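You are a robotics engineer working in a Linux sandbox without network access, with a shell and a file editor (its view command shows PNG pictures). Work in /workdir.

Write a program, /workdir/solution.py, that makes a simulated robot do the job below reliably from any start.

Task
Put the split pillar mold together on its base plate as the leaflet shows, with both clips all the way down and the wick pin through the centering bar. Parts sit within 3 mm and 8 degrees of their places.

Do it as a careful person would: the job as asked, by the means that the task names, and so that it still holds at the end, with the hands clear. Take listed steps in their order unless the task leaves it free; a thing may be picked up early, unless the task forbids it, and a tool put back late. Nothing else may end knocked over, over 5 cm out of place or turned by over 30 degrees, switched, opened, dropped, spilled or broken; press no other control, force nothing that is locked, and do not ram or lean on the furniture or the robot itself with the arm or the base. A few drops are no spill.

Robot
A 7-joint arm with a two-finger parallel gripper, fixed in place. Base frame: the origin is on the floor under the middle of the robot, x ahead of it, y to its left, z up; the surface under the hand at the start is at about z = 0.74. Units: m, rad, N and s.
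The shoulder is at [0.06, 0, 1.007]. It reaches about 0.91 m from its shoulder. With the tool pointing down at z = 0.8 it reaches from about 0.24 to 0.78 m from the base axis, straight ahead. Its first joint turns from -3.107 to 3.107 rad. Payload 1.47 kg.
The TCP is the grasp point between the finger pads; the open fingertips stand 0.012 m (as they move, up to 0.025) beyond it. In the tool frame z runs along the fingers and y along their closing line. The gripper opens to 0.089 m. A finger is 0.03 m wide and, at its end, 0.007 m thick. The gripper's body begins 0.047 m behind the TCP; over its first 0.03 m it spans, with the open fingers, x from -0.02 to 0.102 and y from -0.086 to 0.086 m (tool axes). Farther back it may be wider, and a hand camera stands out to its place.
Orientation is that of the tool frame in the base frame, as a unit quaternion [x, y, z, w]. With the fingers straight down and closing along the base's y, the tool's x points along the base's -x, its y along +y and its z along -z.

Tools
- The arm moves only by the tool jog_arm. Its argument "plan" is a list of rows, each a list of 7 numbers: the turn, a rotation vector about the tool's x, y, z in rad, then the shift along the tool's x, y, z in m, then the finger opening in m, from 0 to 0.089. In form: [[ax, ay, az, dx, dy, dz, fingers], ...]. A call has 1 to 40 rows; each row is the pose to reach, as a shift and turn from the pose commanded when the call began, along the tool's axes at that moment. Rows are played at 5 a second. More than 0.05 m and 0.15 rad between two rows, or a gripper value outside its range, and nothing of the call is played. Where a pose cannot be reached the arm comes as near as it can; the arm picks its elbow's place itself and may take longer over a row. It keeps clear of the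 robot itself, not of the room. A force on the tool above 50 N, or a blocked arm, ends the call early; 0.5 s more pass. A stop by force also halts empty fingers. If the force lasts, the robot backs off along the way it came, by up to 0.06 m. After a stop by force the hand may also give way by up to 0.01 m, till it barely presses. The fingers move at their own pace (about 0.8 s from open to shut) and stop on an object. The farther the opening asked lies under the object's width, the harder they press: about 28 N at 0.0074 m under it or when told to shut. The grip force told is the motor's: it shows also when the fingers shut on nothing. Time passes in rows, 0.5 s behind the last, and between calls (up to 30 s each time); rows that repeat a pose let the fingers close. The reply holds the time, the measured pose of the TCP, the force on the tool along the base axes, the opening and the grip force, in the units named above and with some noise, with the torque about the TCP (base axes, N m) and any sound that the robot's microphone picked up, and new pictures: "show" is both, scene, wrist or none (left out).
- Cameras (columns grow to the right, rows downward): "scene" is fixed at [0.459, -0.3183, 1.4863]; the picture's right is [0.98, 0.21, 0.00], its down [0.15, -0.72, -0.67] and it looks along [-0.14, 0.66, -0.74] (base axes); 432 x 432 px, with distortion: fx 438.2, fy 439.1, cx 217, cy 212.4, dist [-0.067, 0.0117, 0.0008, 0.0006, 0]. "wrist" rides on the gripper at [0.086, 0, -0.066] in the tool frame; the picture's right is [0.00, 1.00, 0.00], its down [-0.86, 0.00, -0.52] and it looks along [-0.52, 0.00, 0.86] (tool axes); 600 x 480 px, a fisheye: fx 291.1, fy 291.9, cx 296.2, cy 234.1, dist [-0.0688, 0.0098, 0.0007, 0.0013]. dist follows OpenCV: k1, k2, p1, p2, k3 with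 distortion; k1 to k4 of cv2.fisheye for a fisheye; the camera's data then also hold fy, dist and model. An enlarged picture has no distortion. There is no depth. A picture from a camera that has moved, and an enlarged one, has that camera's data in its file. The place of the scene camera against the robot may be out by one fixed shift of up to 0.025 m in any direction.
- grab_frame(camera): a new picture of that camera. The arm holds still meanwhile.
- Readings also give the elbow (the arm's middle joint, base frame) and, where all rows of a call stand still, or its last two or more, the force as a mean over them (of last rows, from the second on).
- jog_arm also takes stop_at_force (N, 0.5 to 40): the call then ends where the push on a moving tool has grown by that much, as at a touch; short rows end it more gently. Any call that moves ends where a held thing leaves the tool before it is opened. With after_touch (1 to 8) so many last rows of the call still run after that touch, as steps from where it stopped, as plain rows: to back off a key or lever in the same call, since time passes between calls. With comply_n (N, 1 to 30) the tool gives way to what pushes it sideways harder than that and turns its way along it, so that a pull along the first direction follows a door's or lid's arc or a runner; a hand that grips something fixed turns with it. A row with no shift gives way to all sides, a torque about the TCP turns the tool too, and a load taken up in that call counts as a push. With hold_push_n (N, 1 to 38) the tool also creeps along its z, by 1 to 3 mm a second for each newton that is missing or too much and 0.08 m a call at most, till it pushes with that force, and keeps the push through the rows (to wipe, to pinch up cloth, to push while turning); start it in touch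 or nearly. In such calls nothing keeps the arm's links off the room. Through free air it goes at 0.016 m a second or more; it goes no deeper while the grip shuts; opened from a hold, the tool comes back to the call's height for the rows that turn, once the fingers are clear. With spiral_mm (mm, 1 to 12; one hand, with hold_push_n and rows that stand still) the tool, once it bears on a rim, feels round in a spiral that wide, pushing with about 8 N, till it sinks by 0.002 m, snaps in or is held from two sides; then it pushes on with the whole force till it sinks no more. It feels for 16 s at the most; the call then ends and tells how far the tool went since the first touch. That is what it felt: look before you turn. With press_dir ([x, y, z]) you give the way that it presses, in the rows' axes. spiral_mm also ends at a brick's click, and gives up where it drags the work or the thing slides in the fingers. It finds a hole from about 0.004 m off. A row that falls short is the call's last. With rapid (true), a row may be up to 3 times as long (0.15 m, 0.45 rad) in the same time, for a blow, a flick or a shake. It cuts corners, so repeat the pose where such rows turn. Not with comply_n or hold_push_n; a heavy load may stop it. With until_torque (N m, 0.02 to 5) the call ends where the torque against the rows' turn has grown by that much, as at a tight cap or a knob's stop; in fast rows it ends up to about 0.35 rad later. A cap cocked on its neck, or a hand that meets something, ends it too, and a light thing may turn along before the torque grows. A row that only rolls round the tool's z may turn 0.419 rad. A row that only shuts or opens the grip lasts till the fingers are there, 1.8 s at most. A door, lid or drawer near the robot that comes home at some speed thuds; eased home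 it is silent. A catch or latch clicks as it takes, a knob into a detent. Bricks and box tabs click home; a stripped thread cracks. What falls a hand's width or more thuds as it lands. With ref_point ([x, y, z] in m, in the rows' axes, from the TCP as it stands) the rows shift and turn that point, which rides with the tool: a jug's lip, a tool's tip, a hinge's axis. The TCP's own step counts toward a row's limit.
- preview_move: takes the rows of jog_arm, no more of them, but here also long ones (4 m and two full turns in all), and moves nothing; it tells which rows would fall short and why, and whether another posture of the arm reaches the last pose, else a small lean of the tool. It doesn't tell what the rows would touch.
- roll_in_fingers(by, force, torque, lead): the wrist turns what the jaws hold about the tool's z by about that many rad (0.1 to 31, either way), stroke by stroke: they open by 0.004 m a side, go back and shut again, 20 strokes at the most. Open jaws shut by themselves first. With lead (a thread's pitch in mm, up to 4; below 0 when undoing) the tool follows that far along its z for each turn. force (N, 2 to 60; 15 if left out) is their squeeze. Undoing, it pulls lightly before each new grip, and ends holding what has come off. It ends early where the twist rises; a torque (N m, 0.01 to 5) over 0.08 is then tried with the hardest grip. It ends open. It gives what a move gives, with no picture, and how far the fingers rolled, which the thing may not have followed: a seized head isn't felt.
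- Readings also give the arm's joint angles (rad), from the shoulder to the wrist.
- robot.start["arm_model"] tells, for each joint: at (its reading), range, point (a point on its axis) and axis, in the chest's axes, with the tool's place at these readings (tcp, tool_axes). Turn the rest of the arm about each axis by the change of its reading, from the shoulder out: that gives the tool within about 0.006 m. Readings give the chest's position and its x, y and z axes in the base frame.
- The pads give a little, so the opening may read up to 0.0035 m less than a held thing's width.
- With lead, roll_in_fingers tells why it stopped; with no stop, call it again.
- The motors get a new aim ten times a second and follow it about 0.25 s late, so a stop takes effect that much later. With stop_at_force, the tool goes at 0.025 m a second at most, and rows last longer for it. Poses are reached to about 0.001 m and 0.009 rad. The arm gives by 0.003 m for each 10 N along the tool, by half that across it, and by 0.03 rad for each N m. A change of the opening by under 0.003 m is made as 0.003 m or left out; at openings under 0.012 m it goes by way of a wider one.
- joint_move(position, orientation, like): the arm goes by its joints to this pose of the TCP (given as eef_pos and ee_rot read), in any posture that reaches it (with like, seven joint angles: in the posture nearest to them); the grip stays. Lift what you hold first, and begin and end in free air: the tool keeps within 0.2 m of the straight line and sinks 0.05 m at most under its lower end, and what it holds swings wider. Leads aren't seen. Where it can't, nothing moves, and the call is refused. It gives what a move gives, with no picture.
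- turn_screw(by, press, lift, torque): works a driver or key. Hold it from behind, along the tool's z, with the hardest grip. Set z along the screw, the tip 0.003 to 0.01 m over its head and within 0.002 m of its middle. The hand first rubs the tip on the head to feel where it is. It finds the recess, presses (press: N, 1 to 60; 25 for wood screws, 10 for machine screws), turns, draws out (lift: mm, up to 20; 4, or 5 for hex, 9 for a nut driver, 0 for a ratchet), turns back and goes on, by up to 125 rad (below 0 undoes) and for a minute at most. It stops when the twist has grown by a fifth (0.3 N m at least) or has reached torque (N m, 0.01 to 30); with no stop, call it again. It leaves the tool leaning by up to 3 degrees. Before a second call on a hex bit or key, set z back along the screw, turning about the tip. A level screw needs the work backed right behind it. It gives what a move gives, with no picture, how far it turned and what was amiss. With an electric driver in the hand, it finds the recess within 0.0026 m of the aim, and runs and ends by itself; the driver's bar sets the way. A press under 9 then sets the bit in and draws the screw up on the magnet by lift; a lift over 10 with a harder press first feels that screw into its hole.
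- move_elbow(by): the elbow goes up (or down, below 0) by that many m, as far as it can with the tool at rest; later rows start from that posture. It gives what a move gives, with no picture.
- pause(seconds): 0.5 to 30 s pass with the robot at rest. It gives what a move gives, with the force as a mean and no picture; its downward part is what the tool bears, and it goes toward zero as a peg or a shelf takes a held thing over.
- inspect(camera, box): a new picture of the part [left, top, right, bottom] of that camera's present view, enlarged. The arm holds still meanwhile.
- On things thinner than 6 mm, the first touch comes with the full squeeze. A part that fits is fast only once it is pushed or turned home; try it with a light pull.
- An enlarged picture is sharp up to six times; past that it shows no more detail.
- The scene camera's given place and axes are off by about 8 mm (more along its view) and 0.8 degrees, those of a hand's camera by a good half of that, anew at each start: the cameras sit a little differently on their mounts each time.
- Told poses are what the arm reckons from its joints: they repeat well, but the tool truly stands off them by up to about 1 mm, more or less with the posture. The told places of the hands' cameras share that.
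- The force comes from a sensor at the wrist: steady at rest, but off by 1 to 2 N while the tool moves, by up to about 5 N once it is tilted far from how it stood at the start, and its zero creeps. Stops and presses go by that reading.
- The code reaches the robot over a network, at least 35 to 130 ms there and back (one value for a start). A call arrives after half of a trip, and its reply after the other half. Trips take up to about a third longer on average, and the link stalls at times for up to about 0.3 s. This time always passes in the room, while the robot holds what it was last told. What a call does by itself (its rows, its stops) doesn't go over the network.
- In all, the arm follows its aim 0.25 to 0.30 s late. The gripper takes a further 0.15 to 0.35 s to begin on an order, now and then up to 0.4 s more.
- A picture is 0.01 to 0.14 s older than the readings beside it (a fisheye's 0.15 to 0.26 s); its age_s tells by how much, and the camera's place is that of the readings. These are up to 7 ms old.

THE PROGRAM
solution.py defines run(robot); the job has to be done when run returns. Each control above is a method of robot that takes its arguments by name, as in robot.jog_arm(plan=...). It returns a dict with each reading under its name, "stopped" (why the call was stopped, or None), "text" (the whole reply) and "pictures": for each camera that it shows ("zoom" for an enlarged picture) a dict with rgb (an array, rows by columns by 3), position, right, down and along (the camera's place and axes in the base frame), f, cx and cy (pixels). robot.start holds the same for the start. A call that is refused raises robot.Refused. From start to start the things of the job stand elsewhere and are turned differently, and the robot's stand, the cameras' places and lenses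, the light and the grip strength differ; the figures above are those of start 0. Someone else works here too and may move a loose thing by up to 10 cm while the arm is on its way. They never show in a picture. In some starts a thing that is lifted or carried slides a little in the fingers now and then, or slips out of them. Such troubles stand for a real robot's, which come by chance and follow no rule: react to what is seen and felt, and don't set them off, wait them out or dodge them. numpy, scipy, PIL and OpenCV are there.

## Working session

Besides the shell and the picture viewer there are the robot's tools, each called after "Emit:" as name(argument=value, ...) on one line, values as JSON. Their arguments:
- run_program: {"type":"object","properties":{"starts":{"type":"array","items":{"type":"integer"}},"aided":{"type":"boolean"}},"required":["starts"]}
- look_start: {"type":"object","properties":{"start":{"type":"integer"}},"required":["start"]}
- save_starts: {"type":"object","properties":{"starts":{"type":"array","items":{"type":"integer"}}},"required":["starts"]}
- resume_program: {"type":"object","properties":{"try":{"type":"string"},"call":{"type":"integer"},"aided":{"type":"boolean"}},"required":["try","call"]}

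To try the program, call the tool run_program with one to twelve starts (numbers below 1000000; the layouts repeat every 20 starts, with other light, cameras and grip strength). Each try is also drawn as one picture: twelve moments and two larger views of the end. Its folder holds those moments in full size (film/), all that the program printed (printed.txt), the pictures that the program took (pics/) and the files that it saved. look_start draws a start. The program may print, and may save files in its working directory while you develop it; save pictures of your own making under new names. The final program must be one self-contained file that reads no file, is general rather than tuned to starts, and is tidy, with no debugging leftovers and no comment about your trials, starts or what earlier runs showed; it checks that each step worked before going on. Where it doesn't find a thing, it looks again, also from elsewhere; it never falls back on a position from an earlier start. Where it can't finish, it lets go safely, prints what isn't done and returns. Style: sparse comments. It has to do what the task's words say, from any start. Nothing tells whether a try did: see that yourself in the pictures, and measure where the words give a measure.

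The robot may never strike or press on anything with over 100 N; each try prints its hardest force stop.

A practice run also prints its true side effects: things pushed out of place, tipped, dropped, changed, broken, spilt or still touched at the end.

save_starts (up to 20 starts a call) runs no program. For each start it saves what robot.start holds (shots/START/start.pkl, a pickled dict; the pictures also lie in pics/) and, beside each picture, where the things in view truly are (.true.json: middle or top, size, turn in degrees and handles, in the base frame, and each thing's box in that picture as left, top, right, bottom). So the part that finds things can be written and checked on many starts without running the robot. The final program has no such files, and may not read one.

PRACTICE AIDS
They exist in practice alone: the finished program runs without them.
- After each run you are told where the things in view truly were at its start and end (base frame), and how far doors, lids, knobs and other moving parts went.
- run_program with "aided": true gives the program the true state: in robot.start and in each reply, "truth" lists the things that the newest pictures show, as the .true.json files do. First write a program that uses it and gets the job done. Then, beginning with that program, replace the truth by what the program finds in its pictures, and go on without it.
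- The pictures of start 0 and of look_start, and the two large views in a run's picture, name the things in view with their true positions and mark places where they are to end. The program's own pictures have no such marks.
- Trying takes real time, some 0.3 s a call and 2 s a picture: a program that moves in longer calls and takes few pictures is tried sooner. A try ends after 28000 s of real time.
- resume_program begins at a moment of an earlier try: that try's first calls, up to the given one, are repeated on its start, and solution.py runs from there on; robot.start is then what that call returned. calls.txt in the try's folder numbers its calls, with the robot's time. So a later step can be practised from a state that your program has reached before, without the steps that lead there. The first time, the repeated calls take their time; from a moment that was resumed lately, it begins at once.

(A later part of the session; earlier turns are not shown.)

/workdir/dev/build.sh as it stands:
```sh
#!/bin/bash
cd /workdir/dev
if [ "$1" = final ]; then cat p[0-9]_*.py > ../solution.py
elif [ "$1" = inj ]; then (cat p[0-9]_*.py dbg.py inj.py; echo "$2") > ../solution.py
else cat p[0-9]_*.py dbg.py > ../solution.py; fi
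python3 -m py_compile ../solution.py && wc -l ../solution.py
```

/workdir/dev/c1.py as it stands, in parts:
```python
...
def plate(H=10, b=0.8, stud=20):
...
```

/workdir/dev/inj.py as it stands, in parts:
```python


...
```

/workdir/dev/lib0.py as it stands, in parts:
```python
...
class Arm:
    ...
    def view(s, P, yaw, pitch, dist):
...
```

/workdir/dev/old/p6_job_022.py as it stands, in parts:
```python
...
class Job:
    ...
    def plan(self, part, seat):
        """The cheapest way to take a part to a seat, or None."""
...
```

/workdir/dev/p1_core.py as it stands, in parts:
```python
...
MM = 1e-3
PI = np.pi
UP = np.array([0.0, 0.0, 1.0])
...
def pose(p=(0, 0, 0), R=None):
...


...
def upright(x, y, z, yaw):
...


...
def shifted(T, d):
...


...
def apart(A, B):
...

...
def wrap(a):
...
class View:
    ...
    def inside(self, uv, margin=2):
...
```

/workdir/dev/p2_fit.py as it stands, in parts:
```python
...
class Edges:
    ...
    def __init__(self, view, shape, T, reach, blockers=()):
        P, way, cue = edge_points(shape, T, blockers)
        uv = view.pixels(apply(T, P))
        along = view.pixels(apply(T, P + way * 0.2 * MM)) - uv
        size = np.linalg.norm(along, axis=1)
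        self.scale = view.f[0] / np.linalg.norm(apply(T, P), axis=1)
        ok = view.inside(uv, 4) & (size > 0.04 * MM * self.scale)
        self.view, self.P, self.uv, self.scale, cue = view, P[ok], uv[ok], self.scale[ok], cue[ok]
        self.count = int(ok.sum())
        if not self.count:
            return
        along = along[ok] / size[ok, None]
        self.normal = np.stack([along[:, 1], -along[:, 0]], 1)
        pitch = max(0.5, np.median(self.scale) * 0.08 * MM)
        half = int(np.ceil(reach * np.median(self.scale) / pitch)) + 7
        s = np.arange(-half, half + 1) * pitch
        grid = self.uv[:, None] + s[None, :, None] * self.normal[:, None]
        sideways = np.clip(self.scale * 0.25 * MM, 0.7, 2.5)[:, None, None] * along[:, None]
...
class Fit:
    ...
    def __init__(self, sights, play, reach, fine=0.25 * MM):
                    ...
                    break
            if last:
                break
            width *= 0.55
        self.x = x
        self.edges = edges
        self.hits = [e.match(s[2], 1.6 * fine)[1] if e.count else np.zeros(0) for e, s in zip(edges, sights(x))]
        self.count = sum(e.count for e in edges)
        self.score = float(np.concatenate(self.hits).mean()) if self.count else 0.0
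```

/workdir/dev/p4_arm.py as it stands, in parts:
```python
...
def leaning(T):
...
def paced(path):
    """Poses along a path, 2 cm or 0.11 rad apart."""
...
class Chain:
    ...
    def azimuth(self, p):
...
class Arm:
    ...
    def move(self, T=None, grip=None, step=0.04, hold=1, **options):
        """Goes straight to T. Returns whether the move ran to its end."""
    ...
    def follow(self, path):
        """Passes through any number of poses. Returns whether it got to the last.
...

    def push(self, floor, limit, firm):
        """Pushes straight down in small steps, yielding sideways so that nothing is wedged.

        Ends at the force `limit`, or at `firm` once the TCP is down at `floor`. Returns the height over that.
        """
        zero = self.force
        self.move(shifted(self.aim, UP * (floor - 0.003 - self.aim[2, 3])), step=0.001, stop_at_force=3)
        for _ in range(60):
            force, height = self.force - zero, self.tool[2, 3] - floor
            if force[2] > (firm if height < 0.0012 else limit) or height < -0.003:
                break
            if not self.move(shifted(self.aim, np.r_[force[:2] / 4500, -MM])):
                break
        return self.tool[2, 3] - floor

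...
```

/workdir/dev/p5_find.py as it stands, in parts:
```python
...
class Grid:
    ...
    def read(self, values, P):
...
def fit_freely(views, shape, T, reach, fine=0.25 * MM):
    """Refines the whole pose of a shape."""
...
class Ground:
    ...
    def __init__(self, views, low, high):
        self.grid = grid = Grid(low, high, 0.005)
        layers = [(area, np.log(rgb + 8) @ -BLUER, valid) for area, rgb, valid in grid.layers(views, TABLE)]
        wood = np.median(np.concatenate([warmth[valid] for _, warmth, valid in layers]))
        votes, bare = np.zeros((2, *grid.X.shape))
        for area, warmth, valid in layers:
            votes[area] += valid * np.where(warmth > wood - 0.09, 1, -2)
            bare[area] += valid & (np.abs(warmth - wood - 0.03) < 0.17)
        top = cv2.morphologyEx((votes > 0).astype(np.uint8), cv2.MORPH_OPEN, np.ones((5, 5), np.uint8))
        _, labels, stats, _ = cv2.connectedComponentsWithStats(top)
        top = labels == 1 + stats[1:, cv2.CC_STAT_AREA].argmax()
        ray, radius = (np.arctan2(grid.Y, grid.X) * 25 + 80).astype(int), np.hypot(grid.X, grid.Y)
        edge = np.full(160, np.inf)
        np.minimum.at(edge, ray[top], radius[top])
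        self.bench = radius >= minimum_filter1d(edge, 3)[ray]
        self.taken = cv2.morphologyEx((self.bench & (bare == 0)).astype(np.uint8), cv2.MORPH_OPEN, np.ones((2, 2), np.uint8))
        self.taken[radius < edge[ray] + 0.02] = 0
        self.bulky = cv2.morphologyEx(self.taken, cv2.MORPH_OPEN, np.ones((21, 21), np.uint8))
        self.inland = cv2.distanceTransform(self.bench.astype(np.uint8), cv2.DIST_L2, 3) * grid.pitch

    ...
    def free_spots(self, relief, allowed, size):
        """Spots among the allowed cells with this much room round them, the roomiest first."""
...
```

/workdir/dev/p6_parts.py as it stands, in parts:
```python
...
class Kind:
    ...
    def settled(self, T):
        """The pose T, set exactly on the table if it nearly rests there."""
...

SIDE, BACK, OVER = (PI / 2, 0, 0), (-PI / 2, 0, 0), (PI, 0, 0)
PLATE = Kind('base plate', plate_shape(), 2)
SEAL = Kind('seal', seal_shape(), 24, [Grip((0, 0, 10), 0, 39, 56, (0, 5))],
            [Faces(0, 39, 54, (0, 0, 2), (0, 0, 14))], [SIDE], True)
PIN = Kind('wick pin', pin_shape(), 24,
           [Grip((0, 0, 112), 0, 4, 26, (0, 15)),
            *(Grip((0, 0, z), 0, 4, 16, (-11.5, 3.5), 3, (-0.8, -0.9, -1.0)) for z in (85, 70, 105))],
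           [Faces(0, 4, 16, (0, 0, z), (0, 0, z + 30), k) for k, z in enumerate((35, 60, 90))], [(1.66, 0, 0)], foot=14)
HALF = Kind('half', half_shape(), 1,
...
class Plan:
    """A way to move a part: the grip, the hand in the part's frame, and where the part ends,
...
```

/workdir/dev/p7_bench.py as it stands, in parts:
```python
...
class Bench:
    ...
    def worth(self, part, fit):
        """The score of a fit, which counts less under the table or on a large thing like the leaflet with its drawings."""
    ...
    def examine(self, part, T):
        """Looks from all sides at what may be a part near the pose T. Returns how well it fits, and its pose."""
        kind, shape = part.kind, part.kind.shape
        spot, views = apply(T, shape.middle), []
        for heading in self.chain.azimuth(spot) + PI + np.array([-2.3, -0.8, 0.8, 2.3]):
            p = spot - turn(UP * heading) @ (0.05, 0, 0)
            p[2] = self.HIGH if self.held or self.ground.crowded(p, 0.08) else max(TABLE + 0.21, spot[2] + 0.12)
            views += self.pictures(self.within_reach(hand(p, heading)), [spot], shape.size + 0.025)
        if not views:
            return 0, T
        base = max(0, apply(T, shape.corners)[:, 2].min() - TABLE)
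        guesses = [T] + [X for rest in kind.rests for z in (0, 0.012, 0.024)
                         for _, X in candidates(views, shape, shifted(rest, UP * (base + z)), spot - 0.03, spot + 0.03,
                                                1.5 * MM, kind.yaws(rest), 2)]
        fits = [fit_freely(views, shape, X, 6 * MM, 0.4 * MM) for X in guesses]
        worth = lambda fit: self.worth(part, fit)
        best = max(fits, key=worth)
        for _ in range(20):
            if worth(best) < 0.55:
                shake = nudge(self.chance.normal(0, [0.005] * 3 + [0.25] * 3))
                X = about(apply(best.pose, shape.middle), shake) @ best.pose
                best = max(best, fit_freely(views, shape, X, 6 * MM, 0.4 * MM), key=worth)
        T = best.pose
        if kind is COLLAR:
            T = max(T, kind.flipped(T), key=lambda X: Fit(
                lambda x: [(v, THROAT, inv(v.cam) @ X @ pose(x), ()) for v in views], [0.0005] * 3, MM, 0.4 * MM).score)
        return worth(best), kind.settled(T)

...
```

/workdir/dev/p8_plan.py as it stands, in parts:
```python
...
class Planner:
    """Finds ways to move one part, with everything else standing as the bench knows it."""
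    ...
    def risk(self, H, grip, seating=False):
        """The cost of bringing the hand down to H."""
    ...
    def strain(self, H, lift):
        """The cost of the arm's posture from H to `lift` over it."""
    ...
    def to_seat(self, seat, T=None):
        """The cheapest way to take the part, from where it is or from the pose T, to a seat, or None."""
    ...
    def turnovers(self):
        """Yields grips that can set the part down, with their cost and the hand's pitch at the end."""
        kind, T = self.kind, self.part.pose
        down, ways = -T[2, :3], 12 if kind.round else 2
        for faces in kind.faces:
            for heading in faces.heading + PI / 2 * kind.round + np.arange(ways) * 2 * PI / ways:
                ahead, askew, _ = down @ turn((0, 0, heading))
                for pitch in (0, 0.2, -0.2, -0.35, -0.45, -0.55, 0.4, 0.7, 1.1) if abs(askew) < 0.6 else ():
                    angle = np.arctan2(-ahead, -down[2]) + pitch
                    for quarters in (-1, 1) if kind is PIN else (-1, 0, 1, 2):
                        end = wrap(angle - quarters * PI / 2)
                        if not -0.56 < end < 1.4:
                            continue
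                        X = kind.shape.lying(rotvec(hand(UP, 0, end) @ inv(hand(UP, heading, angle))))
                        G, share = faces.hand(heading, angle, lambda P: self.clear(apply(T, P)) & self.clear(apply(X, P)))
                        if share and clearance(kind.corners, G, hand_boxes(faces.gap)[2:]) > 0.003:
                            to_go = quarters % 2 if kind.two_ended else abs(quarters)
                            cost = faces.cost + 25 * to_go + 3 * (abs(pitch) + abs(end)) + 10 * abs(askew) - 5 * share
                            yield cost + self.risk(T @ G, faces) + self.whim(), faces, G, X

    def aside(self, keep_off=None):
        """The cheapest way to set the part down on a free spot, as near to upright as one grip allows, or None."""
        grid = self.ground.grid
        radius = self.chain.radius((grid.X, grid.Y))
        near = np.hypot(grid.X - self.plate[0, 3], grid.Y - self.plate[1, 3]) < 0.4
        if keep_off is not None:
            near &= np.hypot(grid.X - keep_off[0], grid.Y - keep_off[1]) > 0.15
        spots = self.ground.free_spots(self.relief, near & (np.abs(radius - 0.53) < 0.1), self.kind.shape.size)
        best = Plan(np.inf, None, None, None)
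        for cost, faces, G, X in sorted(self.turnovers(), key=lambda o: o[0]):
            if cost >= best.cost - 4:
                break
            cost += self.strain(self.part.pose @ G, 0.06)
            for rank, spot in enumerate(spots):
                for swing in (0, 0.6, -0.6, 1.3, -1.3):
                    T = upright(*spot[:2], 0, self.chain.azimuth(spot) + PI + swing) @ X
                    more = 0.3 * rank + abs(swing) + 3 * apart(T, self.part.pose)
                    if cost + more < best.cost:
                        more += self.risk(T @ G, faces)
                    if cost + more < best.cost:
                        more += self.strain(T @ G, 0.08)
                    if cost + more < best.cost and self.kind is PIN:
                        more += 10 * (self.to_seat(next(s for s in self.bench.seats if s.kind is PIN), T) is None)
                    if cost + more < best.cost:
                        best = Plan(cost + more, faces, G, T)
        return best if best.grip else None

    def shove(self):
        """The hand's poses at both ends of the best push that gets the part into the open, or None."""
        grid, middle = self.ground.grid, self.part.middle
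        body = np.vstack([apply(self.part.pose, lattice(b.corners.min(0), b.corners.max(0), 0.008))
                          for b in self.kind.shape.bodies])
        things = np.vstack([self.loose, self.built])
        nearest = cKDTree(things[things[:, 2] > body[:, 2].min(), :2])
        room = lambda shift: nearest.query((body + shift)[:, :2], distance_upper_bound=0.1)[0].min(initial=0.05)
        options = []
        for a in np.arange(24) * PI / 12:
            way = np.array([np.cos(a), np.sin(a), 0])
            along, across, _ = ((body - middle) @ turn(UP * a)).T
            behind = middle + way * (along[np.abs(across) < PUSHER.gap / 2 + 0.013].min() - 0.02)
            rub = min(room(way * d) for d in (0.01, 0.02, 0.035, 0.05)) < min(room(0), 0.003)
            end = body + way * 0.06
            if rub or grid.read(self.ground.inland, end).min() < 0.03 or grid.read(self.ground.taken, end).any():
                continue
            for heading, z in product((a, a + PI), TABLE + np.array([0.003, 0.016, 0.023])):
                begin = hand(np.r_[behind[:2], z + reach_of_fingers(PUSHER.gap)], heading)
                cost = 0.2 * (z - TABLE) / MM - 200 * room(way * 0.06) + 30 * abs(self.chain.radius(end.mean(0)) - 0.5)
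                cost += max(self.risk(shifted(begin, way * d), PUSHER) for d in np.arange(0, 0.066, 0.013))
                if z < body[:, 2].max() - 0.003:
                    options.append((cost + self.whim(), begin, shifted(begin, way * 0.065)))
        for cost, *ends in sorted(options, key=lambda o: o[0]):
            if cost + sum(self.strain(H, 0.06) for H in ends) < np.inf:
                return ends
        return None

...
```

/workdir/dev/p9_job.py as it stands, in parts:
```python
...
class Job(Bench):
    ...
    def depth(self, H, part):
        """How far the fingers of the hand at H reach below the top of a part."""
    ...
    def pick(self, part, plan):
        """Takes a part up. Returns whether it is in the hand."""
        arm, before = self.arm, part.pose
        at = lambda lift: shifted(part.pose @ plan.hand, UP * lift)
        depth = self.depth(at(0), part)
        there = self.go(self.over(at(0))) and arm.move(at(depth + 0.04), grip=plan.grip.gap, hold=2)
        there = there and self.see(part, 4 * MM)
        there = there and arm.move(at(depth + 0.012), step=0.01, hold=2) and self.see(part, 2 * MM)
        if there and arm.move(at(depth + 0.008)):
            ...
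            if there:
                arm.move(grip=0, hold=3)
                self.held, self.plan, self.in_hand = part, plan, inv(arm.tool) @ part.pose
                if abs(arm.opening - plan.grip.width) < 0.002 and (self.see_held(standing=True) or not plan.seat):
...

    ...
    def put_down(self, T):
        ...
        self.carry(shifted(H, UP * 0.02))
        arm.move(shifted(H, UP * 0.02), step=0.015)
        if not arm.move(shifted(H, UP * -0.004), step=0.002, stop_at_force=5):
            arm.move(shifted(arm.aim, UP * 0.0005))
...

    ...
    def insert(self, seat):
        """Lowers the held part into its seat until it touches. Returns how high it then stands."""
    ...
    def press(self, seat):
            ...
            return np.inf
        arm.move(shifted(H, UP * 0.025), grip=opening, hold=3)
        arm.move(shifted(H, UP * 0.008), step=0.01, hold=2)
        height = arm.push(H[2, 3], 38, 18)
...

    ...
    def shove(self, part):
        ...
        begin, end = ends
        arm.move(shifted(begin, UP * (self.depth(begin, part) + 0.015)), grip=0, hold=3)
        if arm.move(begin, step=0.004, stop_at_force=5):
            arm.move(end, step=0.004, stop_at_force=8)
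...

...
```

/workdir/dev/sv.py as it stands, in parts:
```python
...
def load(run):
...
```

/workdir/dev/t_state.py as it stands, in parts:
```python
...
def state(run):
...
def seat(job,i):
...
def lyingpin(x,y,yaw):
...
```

```bash
cd /workdir/dev; cat > ed.py <<'EOF'
def sub(f,a,b):
    s=open(f).read(); assert s.count(a)==1,(f,a,s.count(a)); open(f,'w').write(s.replace(a,b))
EOF
python3 - <<'EOF'
from ed import sub
sub('p2_fit.py',"        self.count = int(ok.sum())\n","        self.count, self.outside = int(ok.sum()), int((~view.inside(uv, 4)).sum())\n")
sub('p2_fit.py',"        self.score = float(","        self.framed = self.count / max(1, self.count + sum(e.outside for e in edges))\n        self.score = float(")
sub('p7_bench.py',"shape.size + 0.025)","shape.size + 0.035)")
sub('p7_bench.py',"worth = lambda fit: self.worth(part, fit)\n","worth = lambda fit: self.worth(part, fit) * fit.framed\n")
sub('p5_find.py',"self.bulky = cv2.morphologyEx(self.taken, cv2.MORPH_OPEN, np.ones((21, 21), np.uint8))",
 "self.bulky = cv2.morphologyEx(cv2.morphologyEx(self.taken, cv2.MORPH_CLOSE, np.ones((7, 7), np.uint8)),\n                                      cv2.MORPH_OPEN, np.ones((21, 21), np.uint8))")
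sub('p6_parts.py',"SIDE, BACK, OVER = (PI / 2, 0, 0), (-PI / 2, 0, 0), (PI, 0, 0)\n","SIDE, BACK, OVER = (PI / 2, 0, 0), (-PI / 2, 0, 0), (PI, 0, 0)\nPIN_TILT = 1.66\n")
sub('p6_parts.py',"[(1.66, 0, 0)], foot=14","[(PIN_TILT, 0, 0)], foot=14")
sub('p8_plan.py',"end = wrap(angle - quarters * PI / 2)","end = wrap(angle - quarters * (PIN_TILT if kind is PIN else PI / 2))")
sub('p8_plan.py','''                        more += 10 * (self.to_seat(next(s for s in self.bench.seats if s.kind is PIN), T) is None)
''','''                        then = self.to_seat(next(s for s in self.bench.seats if s.kind is PIN), T)
                        more += then.cost / 2 if then else 20
''')
sub('p4_arm.py','''    def push(self, floor, limit, firm):''','''    def lower(self, T, **options):
        """Goes straight to T, slowly, and stops at a touch. Returns whether it got there."""
        for X in paced([self.aim, T])[1:-1:2] if leaning(T) else ():
            if not self.move(X, step=0.005, stop_at_force=10, **options):
                return False
            self.follow([X])
        return self.move(T, step=0.005, stop_at_force=10, **options)

    def push(self, floor, limit, firm):''')
sub('p9_job.py',"arm.move(at(depth + 0.04), grip=plan.grip.gap, hold=2)","arm.lower(at(depth + 0.04), grip=plan.grip.gap, hold=2)")
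sub('p9_job.py',"arm.move(at(depth + 0.012), step=0.01, hold=2)","arm.lower(at(depth + 0.012), hold=2)")
sub('p9_job.py','''        arm.move(shifted(H, UP * 0.02), step=0.015)
        if not arm.move(shifted(H, UP * -0.004), step=0.002, stop_at_force=5):''','''        if not (arm.lower(shifted(H, UP * 0.02)) and arm.move(shifted(H, UP * -0.004), step=0.002, stop_at_force=5)):''')
sub('p9_job.py',"        arm.move(shifted(H, UP * 0.025), grip=opening, hold=3)\n","        arm.move(shifted(H, UP * 0.025), grip=opening, step=0.015, hold=3)\n")
sub('p9_job.py','''        arm.move(shifted(begin, UP * (self.depth(begin, part) + 0.015)), grip=0, hold=3)
        if arm.move(begin, step=0.004, stop_at_force=5):''','''        arm.move(grip=0, hold=3)
        if arm.lower(shifted(begin, UP * (self.depth(begin, part) + 0.015))) and arm.move(begin, step=0.004, stop_at_force=5):''')
EOF
cat > /tmp/a.py <<'EOF'
import sys; sys.path.insert(0,'/workdir/dev')
from t_state import *
job,sv=state('031_start9'); seat(job,0); pin=job.parts[1]
for x,y,yaw in ((742,-199,-1.2),(676.1,-24.5,-124.9),(558.5,13.3,91.1),(663.1,-40,-132.5),(686.6,13.4,-89.8)):
    pin.pose=lyingpin(x,y,yaw); pl=Planner(job,pin); t=time.time(); s=pl.to_seat(job.seats[1]); a=pl.aside()
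    print((x,y,yaw),s and s.cost,'aside',a.cost,a.goal[:3,3],a.goal[:3,2], (lambda s:s and s.cost)(pl.to_seat(job.seats[1],PIN.settled(a.goal))),'%.0f s'%(time.time()-t))
V=load('031_start9')[117:121]
for x,y,yaw in ((663.1,-40,-132.5),(685,-59.7,-132.4)):
    f=fit_freely(V,PIN.shape,lyingpin(x,y,yaw),6*MM,0.4*MM); print(f.score,f.framed,f.pose[:3,3])
EOF
python3 /tmp/a.py
```

```text
Still running in the background as job /tmp/bash_jobs.1000/f3c30816f226 (pid 6244).
```

```bash
kill -- -$(cat /tmp/bash_jobs.1000/f3c30816f226/pid); cd /workdir/dev; python3 - <<'EOF'
from ed import sub
sub('p8_plan.py','''                        then = self.to_seat(next(s for s in self.bench.seats if s.kind is PIN), T)
                        more += then.cost / 2 if then else 20
''','''                        more += onward(*T[:3, 2:].round(3).T.ravel()) if False else 0
''')
s=open('p8_plan.py').read()
a=s.index("    def aside(self"); b=s.index("    def shove(self")
s=s[:a]+'''    def aside(self, keep_off=None):
        """The cheapest way to set the part down on a free spot, as near to upright as one grip allows, or None.

        The pin cannot stand, so it is laid where it can best be taken to its seat from.
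        """
        grid, seat = self.ground.grid, next(s for s in self.bench.seats if s.kind is self.kind)
        radius = self.chain.radius((grid.X, grid.Y))
        near = np.hypot(grid.X - self.plate[0, 3], grid.Y - self.plate[1, 3]) < 0.4
        if keep_off is not None:
            near &= np.hypot(grid.X - keep_off[0], grid.Y - keep_off[1]) > 0.15
        spots = self.ground.free_spots(self.relief, near & (np.abs(radius - 0.53) < 0.1), self.kind.shape.size)
        best, onward = Plan(np.inf, None, None, None), {}
        for cost, faces, G, X in sorted(self.turnovers(), key=lambda o: o[0]):
            if cost >= best.cost - 4:
                break
            cost += self.strain(self.part.pose @ G, 0.06)
            for (rank, spot), swing in product(enumerate(spots), (0, 0.6, -0.6, 1.3, -1.3)):
                T = upright(*spot[:2], 0, self.chain.azimuth(spot) + PI + swing) @ X
                key = rank, swing, X[0, 2] > 0
                more = 0.3 * rank + abs(swing) + 3 * apart(T, self.part.pose) + onward.get(key, 0)
                if cost + more < best.cost:
                    more += self.risk(T @ G, faces)
                if cost + more < best.cost:
                    more += self.strain(T @ G, 0.08)
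                if cost + more < best.cost and self.kind is PIN and key not in onward:
                    then = self.to_seat(seat, T)
                    onward[key] = max(0, then.cost - 13) if then else 20
                    more += onward[key]
                if cost + more < best.cost:
                    best = Plan(cost + more, faces, G, T)
        return best if best.grip else None

'''+s[b:]
open('p8_plan.py','w').write(s)
EOF
timeout 500 python3 -u /tmp/a.py
```

```text
(742, -199, -1.2) None aside 24.822059029350804 [0.604 0.077 0.754] [ 0.29  -0.953 -0.089] 12.506002735075302 8 s
(676.1, -24.5, -124.9) None aside 22.091251858244235 [0.639 0.078 0.754] [-0.242 -0.966 -0.089] 13.068090659099644 7 s
(558.5, 13.3, 91.1) None aside 23.207030110750104 [0.639 0.078 0.754] [-0.242 -0.966 -0.089] 13.068090659099644 7 s
(663.1, -40, -132.5) None aside 22.126507354905257 [0.639 0.078 0.754] [-0.242 -0.966 -0.089] 13.068090659099644 7 s
(686.6, 13.4, -89.8) 13.822036634469342 aside 23.020934569984657 [0.604 0.077 0.754] [ 0.29  -0.953 -0.089] 12.50600273507511 6 s
0.5732813567666928 1.0 [ 0.662 -0.04   0.753]
0.49246605858644754 0.5878378378378378 [ 0.678 -0.054  0.757]
```

```bash
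cd /workdir/dev; ./build.sh
```

```text
1897 ../solution.py
```

Emit:
run_program(starts=[60,61,62,63,64,65,66,67,68,69])

```text
start 60: the program ran to its end; ended at 553 s after 385 calls; force stops 0; side effects: none; picture: runs/032_start60/film.png
truly, at the start (base frame, m): mold base plate middle [0.394, 0.378, 0.75], turned -147.0 degrees; mold seal middle [0.195, 0.315, 0.748], turned -1.0 degrees; wick pin middle [0.597, 0.264, 0.82], turned -56.0 degrees; mold half middle [0.24, 0.456, 0.79], turned -23.0 degrees; mold half middle [0.546, 0.179, 0.79], turned 87.0 degrees; mold clip middle [0.349, 0.194, 0.769], turned -90.0 degrees; mold clip middle [0.178, 0.495, 0.769], turned 143.0 degrees; pouring collar middle [0.119, 0.563, 0.754], turned 176.0 degrees; centering bar middle [0.626, 0.057, 0.748], turned -110.0 degrees; wick pin holder middle [0.597, 0.264, 0.751], turned -56.0 degrees
truly, at the end (base frame, m): mold base plate middle [0.394, 0.378, 0.75], turned -147.0 degrees; wick pin middle [0.395, 0.378, 0.827], turned -47.0 degrees; mold half middle [0.401, 0.369, 0.803], turned -147.0 degrees; mold half middle [0.388, 0.389, 0.803], turned 33.0 degrees; mold clip middle [0.424, 0.397, 0.8], turned 32.0 degrees; mold clip middle [0.366, 0.361, 0.8], turned -148.0 degrees; pouring collar middle [0.395, 0.379, 0.856], turned -177.0 degrees; centering bar middle [0.395, 0.379, 0.871], turned -147.0 degrees; pillar mold leaflet middle [0.468, 0.639, 0.873], turned -44.0 degrees; wick pin holder middle [0.597, 0.264, 0.751], turned -56.0 degrees; sample candle pair middle [0.771, 0.46, 0.834], turned 135.0 degrees
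The clip slipped out of the fingers; looking for it.
The mold is put together.
SLIP clip; again clip | real 581 s

start 61: the program ran to its end; ended at 476 s after 332 calls; force stops 0; side effects: none; picture: runs/032_start61/film.png
truly, at the start (base frame, m): mold base plate middle [0.395, 0.257, 0.75], turned -140.0 degrees; mold seal middle [0.269, 0.424, 0.748], turned 81.0 degrees; wick pin middle [0.605, 0.349, 0.82], turned -41.0 degrees; mold half middle [0.352, 0.385, 0.79], turned -42.0 degrees; mold half middle [0.658, 0.151, 0.79], turned 141.0 degrees; mold clip middle [0.355, 0.163, 0.769], turned -25.0 degrees; mold clip middle [0.254, 0.542, 0.769], turned 137.0 degrees; pouring collar middle [0.219, 0.612, 0.754], turned -125.0 degrees; centering bar middle [0.532, 0.111, 0.748], turned -7.0 degrees
truly, at the end (base frame, m): mold base plate middle [0.395, 0.257, 0.75], turned -140.0 degrees; wick pin middle [0.395, 0.257, 0.827], turned -49.0 degrees; mold half middle [0.387, 0.267, 0.803], turned 40.0 degrees; mold half middle [0.403, 0.248, 0.803], turned -140.0 degrees; mold clip middle [0.421, 0.279, 0.8], turned 41.0 degrees; mold clip middle [0.37, 0.236, 0.8], turned -140.0 degrees; pouring collar middle [0.395, 0.257, 0.856], turned -129.0 degrees; centering bar middle [0.395, 0.257, 0.871], turned 40.0 degrees; wick pin holder middle [0.605, 0.349, 0.751], turned -41.0 degrees; pillar mold leaflet middle [0.475, 0.634, 0.873], turned -50.0 degrees; sample candle pair middle [0.771, 0.46, 0.834], turned 135.0 degrees
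The mold is put together.
 | real 492 s

start 62: the program ran to its end; ended at 457 s after 320 calls; force stops 0; side effects: none; picture: runs/032_start62/film.png
truly, at the start (base frame, m): mold base plate middle [0.373, 0.152, 0.75], turned 150.0 degrees; mold seal middle [0.581, 0.039, 0.748], turned -47.0 degrees; wick pin middle [0.488, -0.034, 0.82], turned -115.0 degrees; mold half middle [0.498, 0.263, 0.79], turned -94.0 degrees; mold half middle [0.463, -0.267, 0.79], turned 95.0 degrees; mold clip middle [0.435, -0.109, 0.769], turned -75.0 degrees; mold clip middle [0.307, 0.32, 0.769], turned 98.0 degrees; pouring collar middle [0.514, 0.166, 0.754], turned -119.0 degrees; centering bar middle [0.393, 0.003, 0.748], turned 51.0 degrees; pillar mold leaflet middle [0.746, 0.263, 0.873], turned -89.0 degrees; wick pin holder middle [0.488, -0.034, 0.751], turned -115.0 degrees
truly, at the end (base frame, m): mold base plate middle [0.373, 0.152, 0.75], turned 150.0 degrees; mold seal middle [0.373, 0.152, 0.761], turned -47.0 degrees; wick pin middle [0.373, 0.152, 0.827], turned -101.0 degrees; mold half middle [0.379, 0.163, 0.803], turned -30.0 degrees; mold half middle [0.367, 0.141, 0.803], turned 150.0 degrees; mold clip middle [0.403, 0.135, 0.8], turned -30.0 degrees; mold clip middle [0.344, 0.169, 0.8], turned 150.0 degrees; pouring collar middle [0.374, 0.152, 0.856], turned -128.0 degrees; centering bar middle [0.373, 0.152, 0.871], turned -30.0 degrees; wick pin holder middle [0.488, -0.034, 0.751], turned -115.0 degrees; pillar mold leaflet middle [0.746, 0.263, 0.873], turned -89.0 degrees
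The mold is put together.
 | real 492 s

start 63: the program ran to its end; ended at 463 s after 342 calls; force stops 0; side effects: none; picture: runs/032_start63/film.png
truly, at the start (base frame, m): mold base plate middle [0.369, 0.425, 0.75], turned -20.0 degrees; mold seal middle [0.131, 0.482, 0.748], turned 176.0 degrees; wick pin middle [0.587, 0.472, 0.82], turned -81.0 degrees; mold half middle [0.277, 0.618, 0.79], turned -71.0 degrees; mold half middle [0.636, 0.253, 0.79], turned 116.0 degrees; mold clip middle [0.42, 0.257, 0.769], turned -53.0 degrees; mold clip middle [0.223, 0.556, 0.769], turned -168.0 degrees; pouring collar middle [0.112, 0.619, 0.754], turned 8.0 degrees; centering bar middle [0.482, 0.318, 0.748], turned 130.0 degrees
truly, at the end (base frame, m): mold base plate middle [0.369, 0.426, 0.75], turned -20.0 degrees; wick pin middle [0.369, 0.426, 0.827], turned -95.0 degrees; mold half middle [0.374, 0.437, 0.803], turned -20.0 degrees; mold half middle [0.365, 0.414, 0.803], turned 160.0 degrees; mold clip middle [0.401, 0.415, 0.8], turned -20.0 degrees; mold clip middle [0.338, 0.438, 0.8], turned 159.0 degrees; pouring collar middle [0.37, 0.426, 0.856], turned 1.0 degrees; centering bar middle [0.369, 0.425, 0.871], turned 160.0 degrees; wick pin holder middle [0.583, 0.472, 0.751], turned -81.0 degrees; pillar mold leaflet middle [0.457, 0.738, 0.873], turned -36.0 degrees; sample candle pair middle [0.771, 0.53, 0.834], turned 135.0 degrees
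The mold is put together.
TRAVEL FAILED; TRAVEL FAILED; wick pin short 1.5 | real 512 s

start 64: the program ran to its end; ended at 532 s after 369 calls; force stops 0; side effects: none; picture: runs/032_start64/film.png
truly, at the start (base frame, m): mold base plate middle [0.341, 0.288, 0.75], turned 105.0 degrees; mold seal middle [0.24, 0.641, 0.748], turned -163.0 degrees; wick pin middle [0.463, 0.416, 0.82], turned -79.0 degrees; mold half middle [0.263, 0.432, 0.79], turned 1.0 degrees; mold half middle [0.658, 0.229, 0.79], turned 115.0 degrees; mold clip middle [0.483, 0.269, 0.769], turned -63.0 degrees; mold clip middle [0.182, 0.466, 0.769], turned 123.0 degrees; pouring collar middle [0.115, 0.418, 0.754], turned -124.0 degrees; centering bar middle [0.502, 0.049, 0.748], turned 177.0 degrees; wick pin holder middle [0.463, 0.416, 0.751], turned -79.0 degrees
truly, at the end (base frame, m): mold base plate middle [0.341, 0.288, 0.75], turned 105.0 degrees; mold seal middle [0.342, 0.289, 0.761], turned -161.0 degrees; wick pin middle [0.342, 0.289, 0.827], turned -80.0 degrees; mold half middle [0.354, 0.291, 0.803], turned -75.0 degrees; mold half middle [0.33, 0.285, 0.803], turned 105.0 degrees; mold clip middle [0.351, 0.256, 0.8], turned -74.0 degrees; mold clip middle [0.333, 0.321, 0.8], turned 105.0 degrees; pouring collar middle [0.342, 0.288, 0.856], turned -129.0 degrees; centering bar middle [0.343, 0.288, 0.871], turned 104.0 degrees; wick pin holder middle [0.463, 0.415, 0.751], turned -79.0 degrees
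The mold is put together.
unseen collar; again collar; NOT PICKED collar | real 565 s

start 65: the program ran to its end; ended at 460 s after 334 calls; force stops 0; side effects: none; picture: runs/032_start65/film.png
truly, at the start (base frame, m): mold base plate middle [0.429, -0.024, 0.75], turned -14.0 degrees; mold seal middle [0.358, 0.114, 0.748], turned -131.0 degrees; wick pin middle [0.648, -0.159, 0.82], turned -86.0 degrees; mold half middle [0.452, 0.099, 0.79], turned -62.0 degrees; mold half middle [0.618, -0.306, 0.79], turned 99.0 degrees; mold clip middle [0.445, -0.254, 0.769], turned -66.0 degrees; mold clip middle [0.452, 0.252, 0.769], turned 89.0 degrees; pouring collar middle [0.569, 0.291, 0.754], turned 10.0 degrees; centering bar middle [0.328, -0.037, 0.748], turned 90.0 degrees; wick pin holder middle [0.648, -0.159, 0.751], turned -86.0 degrees; pillar mold leaflet middle [0.731, 0.123, 0.873], turned -94.0 degrees
truly, at the end (base frame, m): mold base plate middle [0.429, -0.024, 0.75], turned -14.0 degrees; wick pin middle [0.43, -0.024, 0.827], turned -84.0 degrees; mold half middle [0.432, -0.012, 0.803], turned -13.0 degrees; mold half middle [0.426, -0.036, 0.803], turned 167.0 degrees; mold clip middle [0.462, -0.032, 0.8], turned -13.0 degrees; mold clip middle [0.396, -0.016, 0.8], turned 167.0 degrees; pouring collar middle [0.43, -0.024, 0.856], turned 24.0 degrees; centering bar middle [0.431, -0.023, 0.871], turned 166.0 degrees; wick pin holder middle [0.648, -0.159, 0.751], turned -86.0 degrees; pillar mold leaflet middle [0.731, 0.123, 0.873], turned -94.0 degrees; sample candle pair middle [0.82, -0.22, 0.834], turned 90.0 degrees
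The mold is put together.
 | real 491 s

start 66: the program ran to its end; ended at 443 s after 330 calls; force stops 0; side effects: none; picture: runs/032_start66/film.png
truly, at the start (base frame, m): mold base plate middle [0.214, 0.46, 0.75], turned -47.0 degrees; mold seal middle [0.176, 0.327, 0.748], turned 68.0 degrees; wick pin middle [0.426, 0.31, 0.82], turned -22.0 degrees; mold half middle [0.344, 0.509, 0.79], turned -40.0 degrees; mold half middle [0.618, 0.222, 0.79], turned 118.0 degrees; mold clip middle [0.275, 0.26, 0.769], turned -71.0 degrees; mold clip middle [0.162, 0.605, 0.769], turned 170.0 degrees; pouring collar middle [0.304, 0.372, 0.754], turned 7.0 degrees; centering bar middle [0.52, 0.264, 0.748], turned -130.0 degrees; wick pin holder middle [0.426, 0.31, 0.751], turned -22.0 degrees; pillar mold leaflet middle [0.433, 0.657, 0.873], turned -45.0 degrees; sample candle pair middle [0.735, 0.495, 0.834], turned 135.0 degrees
truly, at the end (base frame, m): mold base plate middle [0.214, 0.46, 0.75], turned -47.0 degrees; wick pin middle [0.214, 0.46, 0.827], turned -27.0 degrees; mold half middle [0.224, 0.468, 0.803], turned -48.0 degrees; mold half middle [0.205, 0.452, 0.803], turned 132.0 degrees; mold clip middle [0.237, 0.435, 0.8], turned -47.0 degrees; mold clip middle [0.192, 0.485, 0.8], turned 133.0 degrees; pouring collar middle [0.215, 0.46, 0.856], turned -17.0 degrees; centering bar middle [0.215, 0.46, 0.871], turned -47.0 degrees; wick pin holder middle [0.426, 0.31, 0.751], turned -22.0 degrees; pillar mold leaflet middle [0.433, 0.657, 0.873], turned -45.0 degrees
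The mold is put together.
no route | real 493 s

start 67: the program ran to its end; ended at 470 s after 328 calls; force stops 0; side effects: none; picture: runs/032_start67/film.png
truly, at the start (base frame, m): mold base plate middle [0.192, 0.425, 0.75], turned -147.0 degrees; mold seal middle [0.318, 0.532, 0.748], turned 74.0 degrees; wick pin middle [0.501, 0.453, 0.82], turned -25.0 degrees; mold half middle [0.181, 0.603, 0.79], turned -32.0 degrees; mold half middle [0.6, 0.237, 0.79], turned 156.0 degrees; mold clip middle [0.481, 0.352, 0.769], turned -43.0 degrees; mold clip middle [0.176, 0.541, 0.769], turned 124.0 degrees; pouring collar middle [0.436, 0.525, 0.754], turned -144.0 degrees; centering bar middle [0.536, 0.13, 0.748], turned 154.0 degrees
truly, at the end (base frame, m): mold base plate middle [0.192, 0.425, 0.75], turned -147.0 degrees; wick pin middle [0.192, 0.425, 0.827], turned -21.0 degrees; mold half middle [0.186, 0.435, 0.803], turned 33.0 degrees; mold half middle [0.199, 0.415, 0.803], turned -147.0 degrees; mold clip middle [0.221, 0.444, 0.8], turned 33.0 degrees; mold clip middle [0.164, 0.407, 0.8], turned -146.0 degrees; pouring collar middle [0.193, 0.425, 0.856], turned -152.0 degrees; centering bar middle [0.193, 0.424, 0.871], turned -147.0 degrees; wick pin holder middle [0.501, 0.453, 0.751], turned -25.0 degrees
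The mold is put together.
press clip 1.2; press clip 1.1 | real 499 s

start 68: the program ran to its end; ended at 441 s after 330 calls; force stops 0; side effects: none; picture: runs/032_start68/film.png
truly, at the start (base frame, m): mold base plate middle [0.521, 0.025, 0.75], turned -85.0 degrees; mold seal middle [0.398, 0.057, 0.748], turned -110.0 degrees; wick pin middle [0.655, -0.079, 0.82], turned -111.0 degrees; mold half middle [0.488, 0.213, 0.79], turned -43.0 degrees; mold half middle [0.488, -0.131, 0.79], turned 82.0 degrees; mold clip middle [0.404, -0.088, 0.769], turned -70.0 degrees; mold clip middle [0.523, 0.276, 0.769], turned 115.0 degrees; pouring collar middle [0.409, 0.344, 0.754], turned 73.0 degrees; centering bar middle [0.709, -0.177, 0.748], turned 33.0 degrees; fall candle middle [0.427, 0.59, 0.824], turned -86.0 degrees
truly, at the end (base frame, m): mold base plate middle [0.521, 0.025, 0.75], turned -85.0 degrees; mold seal middle [0.522, 0.025, 0.761], turned -108.0 degrees; wick pin middle [0.521, 0.025, 0.827], turned -119.0 degrees; mold half middle [0.534, 0.026, 0.803], turned -86.0 degrees; mold half middle [0.509, 0.024, 0.803], turned 94.0 degrees; mold clip middle [0.524, -0.009, 0.8], turned -86.0 degrees; mold clip middle [0.519, 0.058, 0.8], turned 94.0 degrees; pouring collar middle [0.522, 0.024, 0.856], turned 72.0 degrees; centering bar middle [0.521, 0.025, 0.871], turned 95.0 degrees; wick pin holder middle [0.655, -0.078, 0.751], turned -111.0 degrees; pillar mold leaflet middle [0.818, 0.192, 0.873], turned -87.0 degrees; sample candle pair middle [0.82, -0.17, 0.834], turned 90.0 degrees
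The mold is put together.
 | real 492 s

start 69: the program ran to its end; ended at 517 s after 362 calls; force stops 0; side effects: none; picture: runs/032_start69/film.png
truly, at the start (base frame, m): mold base plate middle [0.611, -0.309, 0.75], turned -94.0 degrees; mold seal middle [0.45, 0.142, 0.748], turned 79.0 degrees; wick pin middle [0.56, -0.132, 0.82], turned -91.0 degrees; mold half middle [0.521, 0.102, 0.79], turned -109.0 degrees; mold half middle [0.501, -0.255, 0.79], turned 64.0 degrees; mold clip middle [0.419, -0.046, 0.769], turned -93.0 degrees; mold clip middle [0.326, 0.264, 0.769], turned 81.0 degrees; pouring collar middle [0.569, 0.239, 0.754], turned -88.0 degrees; centering bar middle [0.419, -0.369, 0.748], turned 14.0 degrees; wick pin holder middle [0.56, -0.132, 0.751], turned -91.0 degrees; pillar mold leaflet middle [0.782, 0.18, 0.873], turned -71.0 degrees
truly, at the end (base frame, m): mold base plate middle [0.611, -0.309, 0.75], turned -94.0 degrees; wick pin middle [0.612, -0.309, 0.827], turned -81.0 degrees; mold half middle [0.624, -0.311, 0.803], turned -94.0 degrees; mold half middle [0.6, -0.309, 0.803], turned 86.0 degrees; mold clip middle [0.609, -0.344, 0.8], turned -94.0 degrees; mold clip middle [0.614, -0.276, 0.8], turned 86.0 degrees; pouring collar middle [0.612, -0.309, 0.856], turned -102.0 degrees; centering bar middle [0.611, -0.308, 0.871], turned 86.0 degrees; wick pin holder middle [0.56, -0.132, 0.751], turned -91.0 degrees; sample candle pair middle [0.82, -0.17, 0.834], turned 90.0 degrees; carousel leaflet middle [0.86, -0.572, 0.873], turned 0.0 degrees; orange wax cube middle [0.995, -0.286, 0.753], turned 102.0 degrees; white wax disc middle [0.996, -0.173, 0.747], turned 173.0 degrees
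The mold is put together.
 | real 578 s
```

```bash
cd /workdir/runs; grep -B2 -A3 "TRAVEL" 032_start63/trace.txt | cut -c1-200; grep -B4 -A6 "no route" 032_start66/trace.txt | cut -c1-160; grep -A9 "choose ---- collar" 032_start64/trace.txt | cut -c1-180|head -12;  grep "push\|press\|insert" 032_start67/trace.txt | cut -c1-100
```

```text
    3 jump None [1.66, -0.595, 0.051, 2.463, 0.01, 1.005, -0.895] [ 2.  -0.4  0.   2.4  0.   0.6 -0. ] None 
    1 travel TRAVEL FAILED [-155.4  406.5 1060. ] -62.1 tilt 149 None 
    5 jump None [1.728, -0.096, 0.098, 1.852, 0.009, 1.389, -0.01] [ 2.  -0.4  0.   2.4  0.   0.6 -0. ] None 
    5 travel TRAVEL FAILED [-155.4  406.5 1060. ] -62.1 tilt 149 None 
   21 detect base plate [374.2 421.6 740. ] 160.2 
   21 calibrate [-4.4  3.   5.2 -4.1 -2.5 13.1 -0.6  0.1 -3.6] #16 0.72/1218 
   40 detect seal [131.9 481.6 740. ] -9.2 
  152 see half True [630.2 227.3 740. ] 117.8 #38 0.64/238 0.64/238 
  154 play True z 0.8516 F [0.2, -0.4, 0.3] o 0.0620   
  158 see_held True o 0.0488 at [-12.   -0.4 111.7] axis [ 0.1 -0.2] bias -1.4 #39 0.70/188 
  142 pick o 0.0488 
  159 route no route 
  170 see_held True o 0.0488 at [-12.2  -0.4 111.6] axis [ 0.2 -0.2] bias -0.3 #40 0.53/188 0.48/187 0.20/218 0.13/192 0.17/180 0.15/190 0.14/180 
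  170 see base plate True [214.8 461.1 740. ] 133.1 #41 0.74/85 0.74/85 
  172 play True z 0.8938 F [0.2, -0.3, -0.8] o 0.0488   
  178 see_held True o 0.0488 at [-12.2  -0.4 111.7] axis [ 0.2 -0.1] bias -0.0 #42 0.58/191 
  178 see base plate True [214.5 460.5 740. ] 133.0 #43 0.75/106 0.75/106 
  180 play True z 0.8821 F [0.2, -0.1, -0.5] o 0.0488   
  383 choose ---- collar seat cost 0.2 lean 0.0 -> 0.0 
  389 play True z 0.8328 F [0.1, -0.1, 0.1] o 0.0719   
  394 see collar True [114.5 417.4 740. ] -2.0 #77 0.59/165 0.60/165 
  394 play True z 0.8044 F [0.1, 0.0, 0.0] o 0.0719   
  397 see collar unseen collar [114.5 417.4 740. ] -2.0 #78 0.08/165 0.08/165 
  408 matches collar #80 0.48 [ 96.6 466.1 740. ] -0.6; 0.46 [ 96.6 466.  767.5] 0.0 tilt 180; 0.11 [343.2 303.9 768.2] -33.4 tilt 90; 0.10 [-95.6 175.8 740. ] 3.1 
  408 examine collar 0.74 [ 97.3 465.7 740. ] -114.1 #84 (cpu 4)
  400 find_again again collar [ 97.3 465.7 740. ] -114.1 (cpu 6)
  383 pick NOT PICKED collar (cpu 6)
  424 choose ---- collar seat cost 0.3 lean 0.0 -> 0.0 
  436 play True z 0.8325 F [0.1, -0.2, 0.0] o 0.0719   
  442 see collar True [ 96.3 466.  740. ] -118.7 #85 0.60/165 0.57/165 
   76 insert seal short 2.6 
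   94 push F [-1.6 -3.3 18.8] 
   91 press press seal 0.5 
  134 insert wick pin short 0.8 
  169 insert half short 0.1 
  208 insert half short -0.2 
  251 insert clip short -0.0 
  284 push F [-0.3 -1.7 19.4] 
  280 press press clip 1.2 
  324 insert clip short 0.3 
  349 push F [-0.7 -2.4 18.9] 
  346 press press clip 1.1 
  393 insert collar short -0.0 
  435 insert centering bar short -0.2 
```

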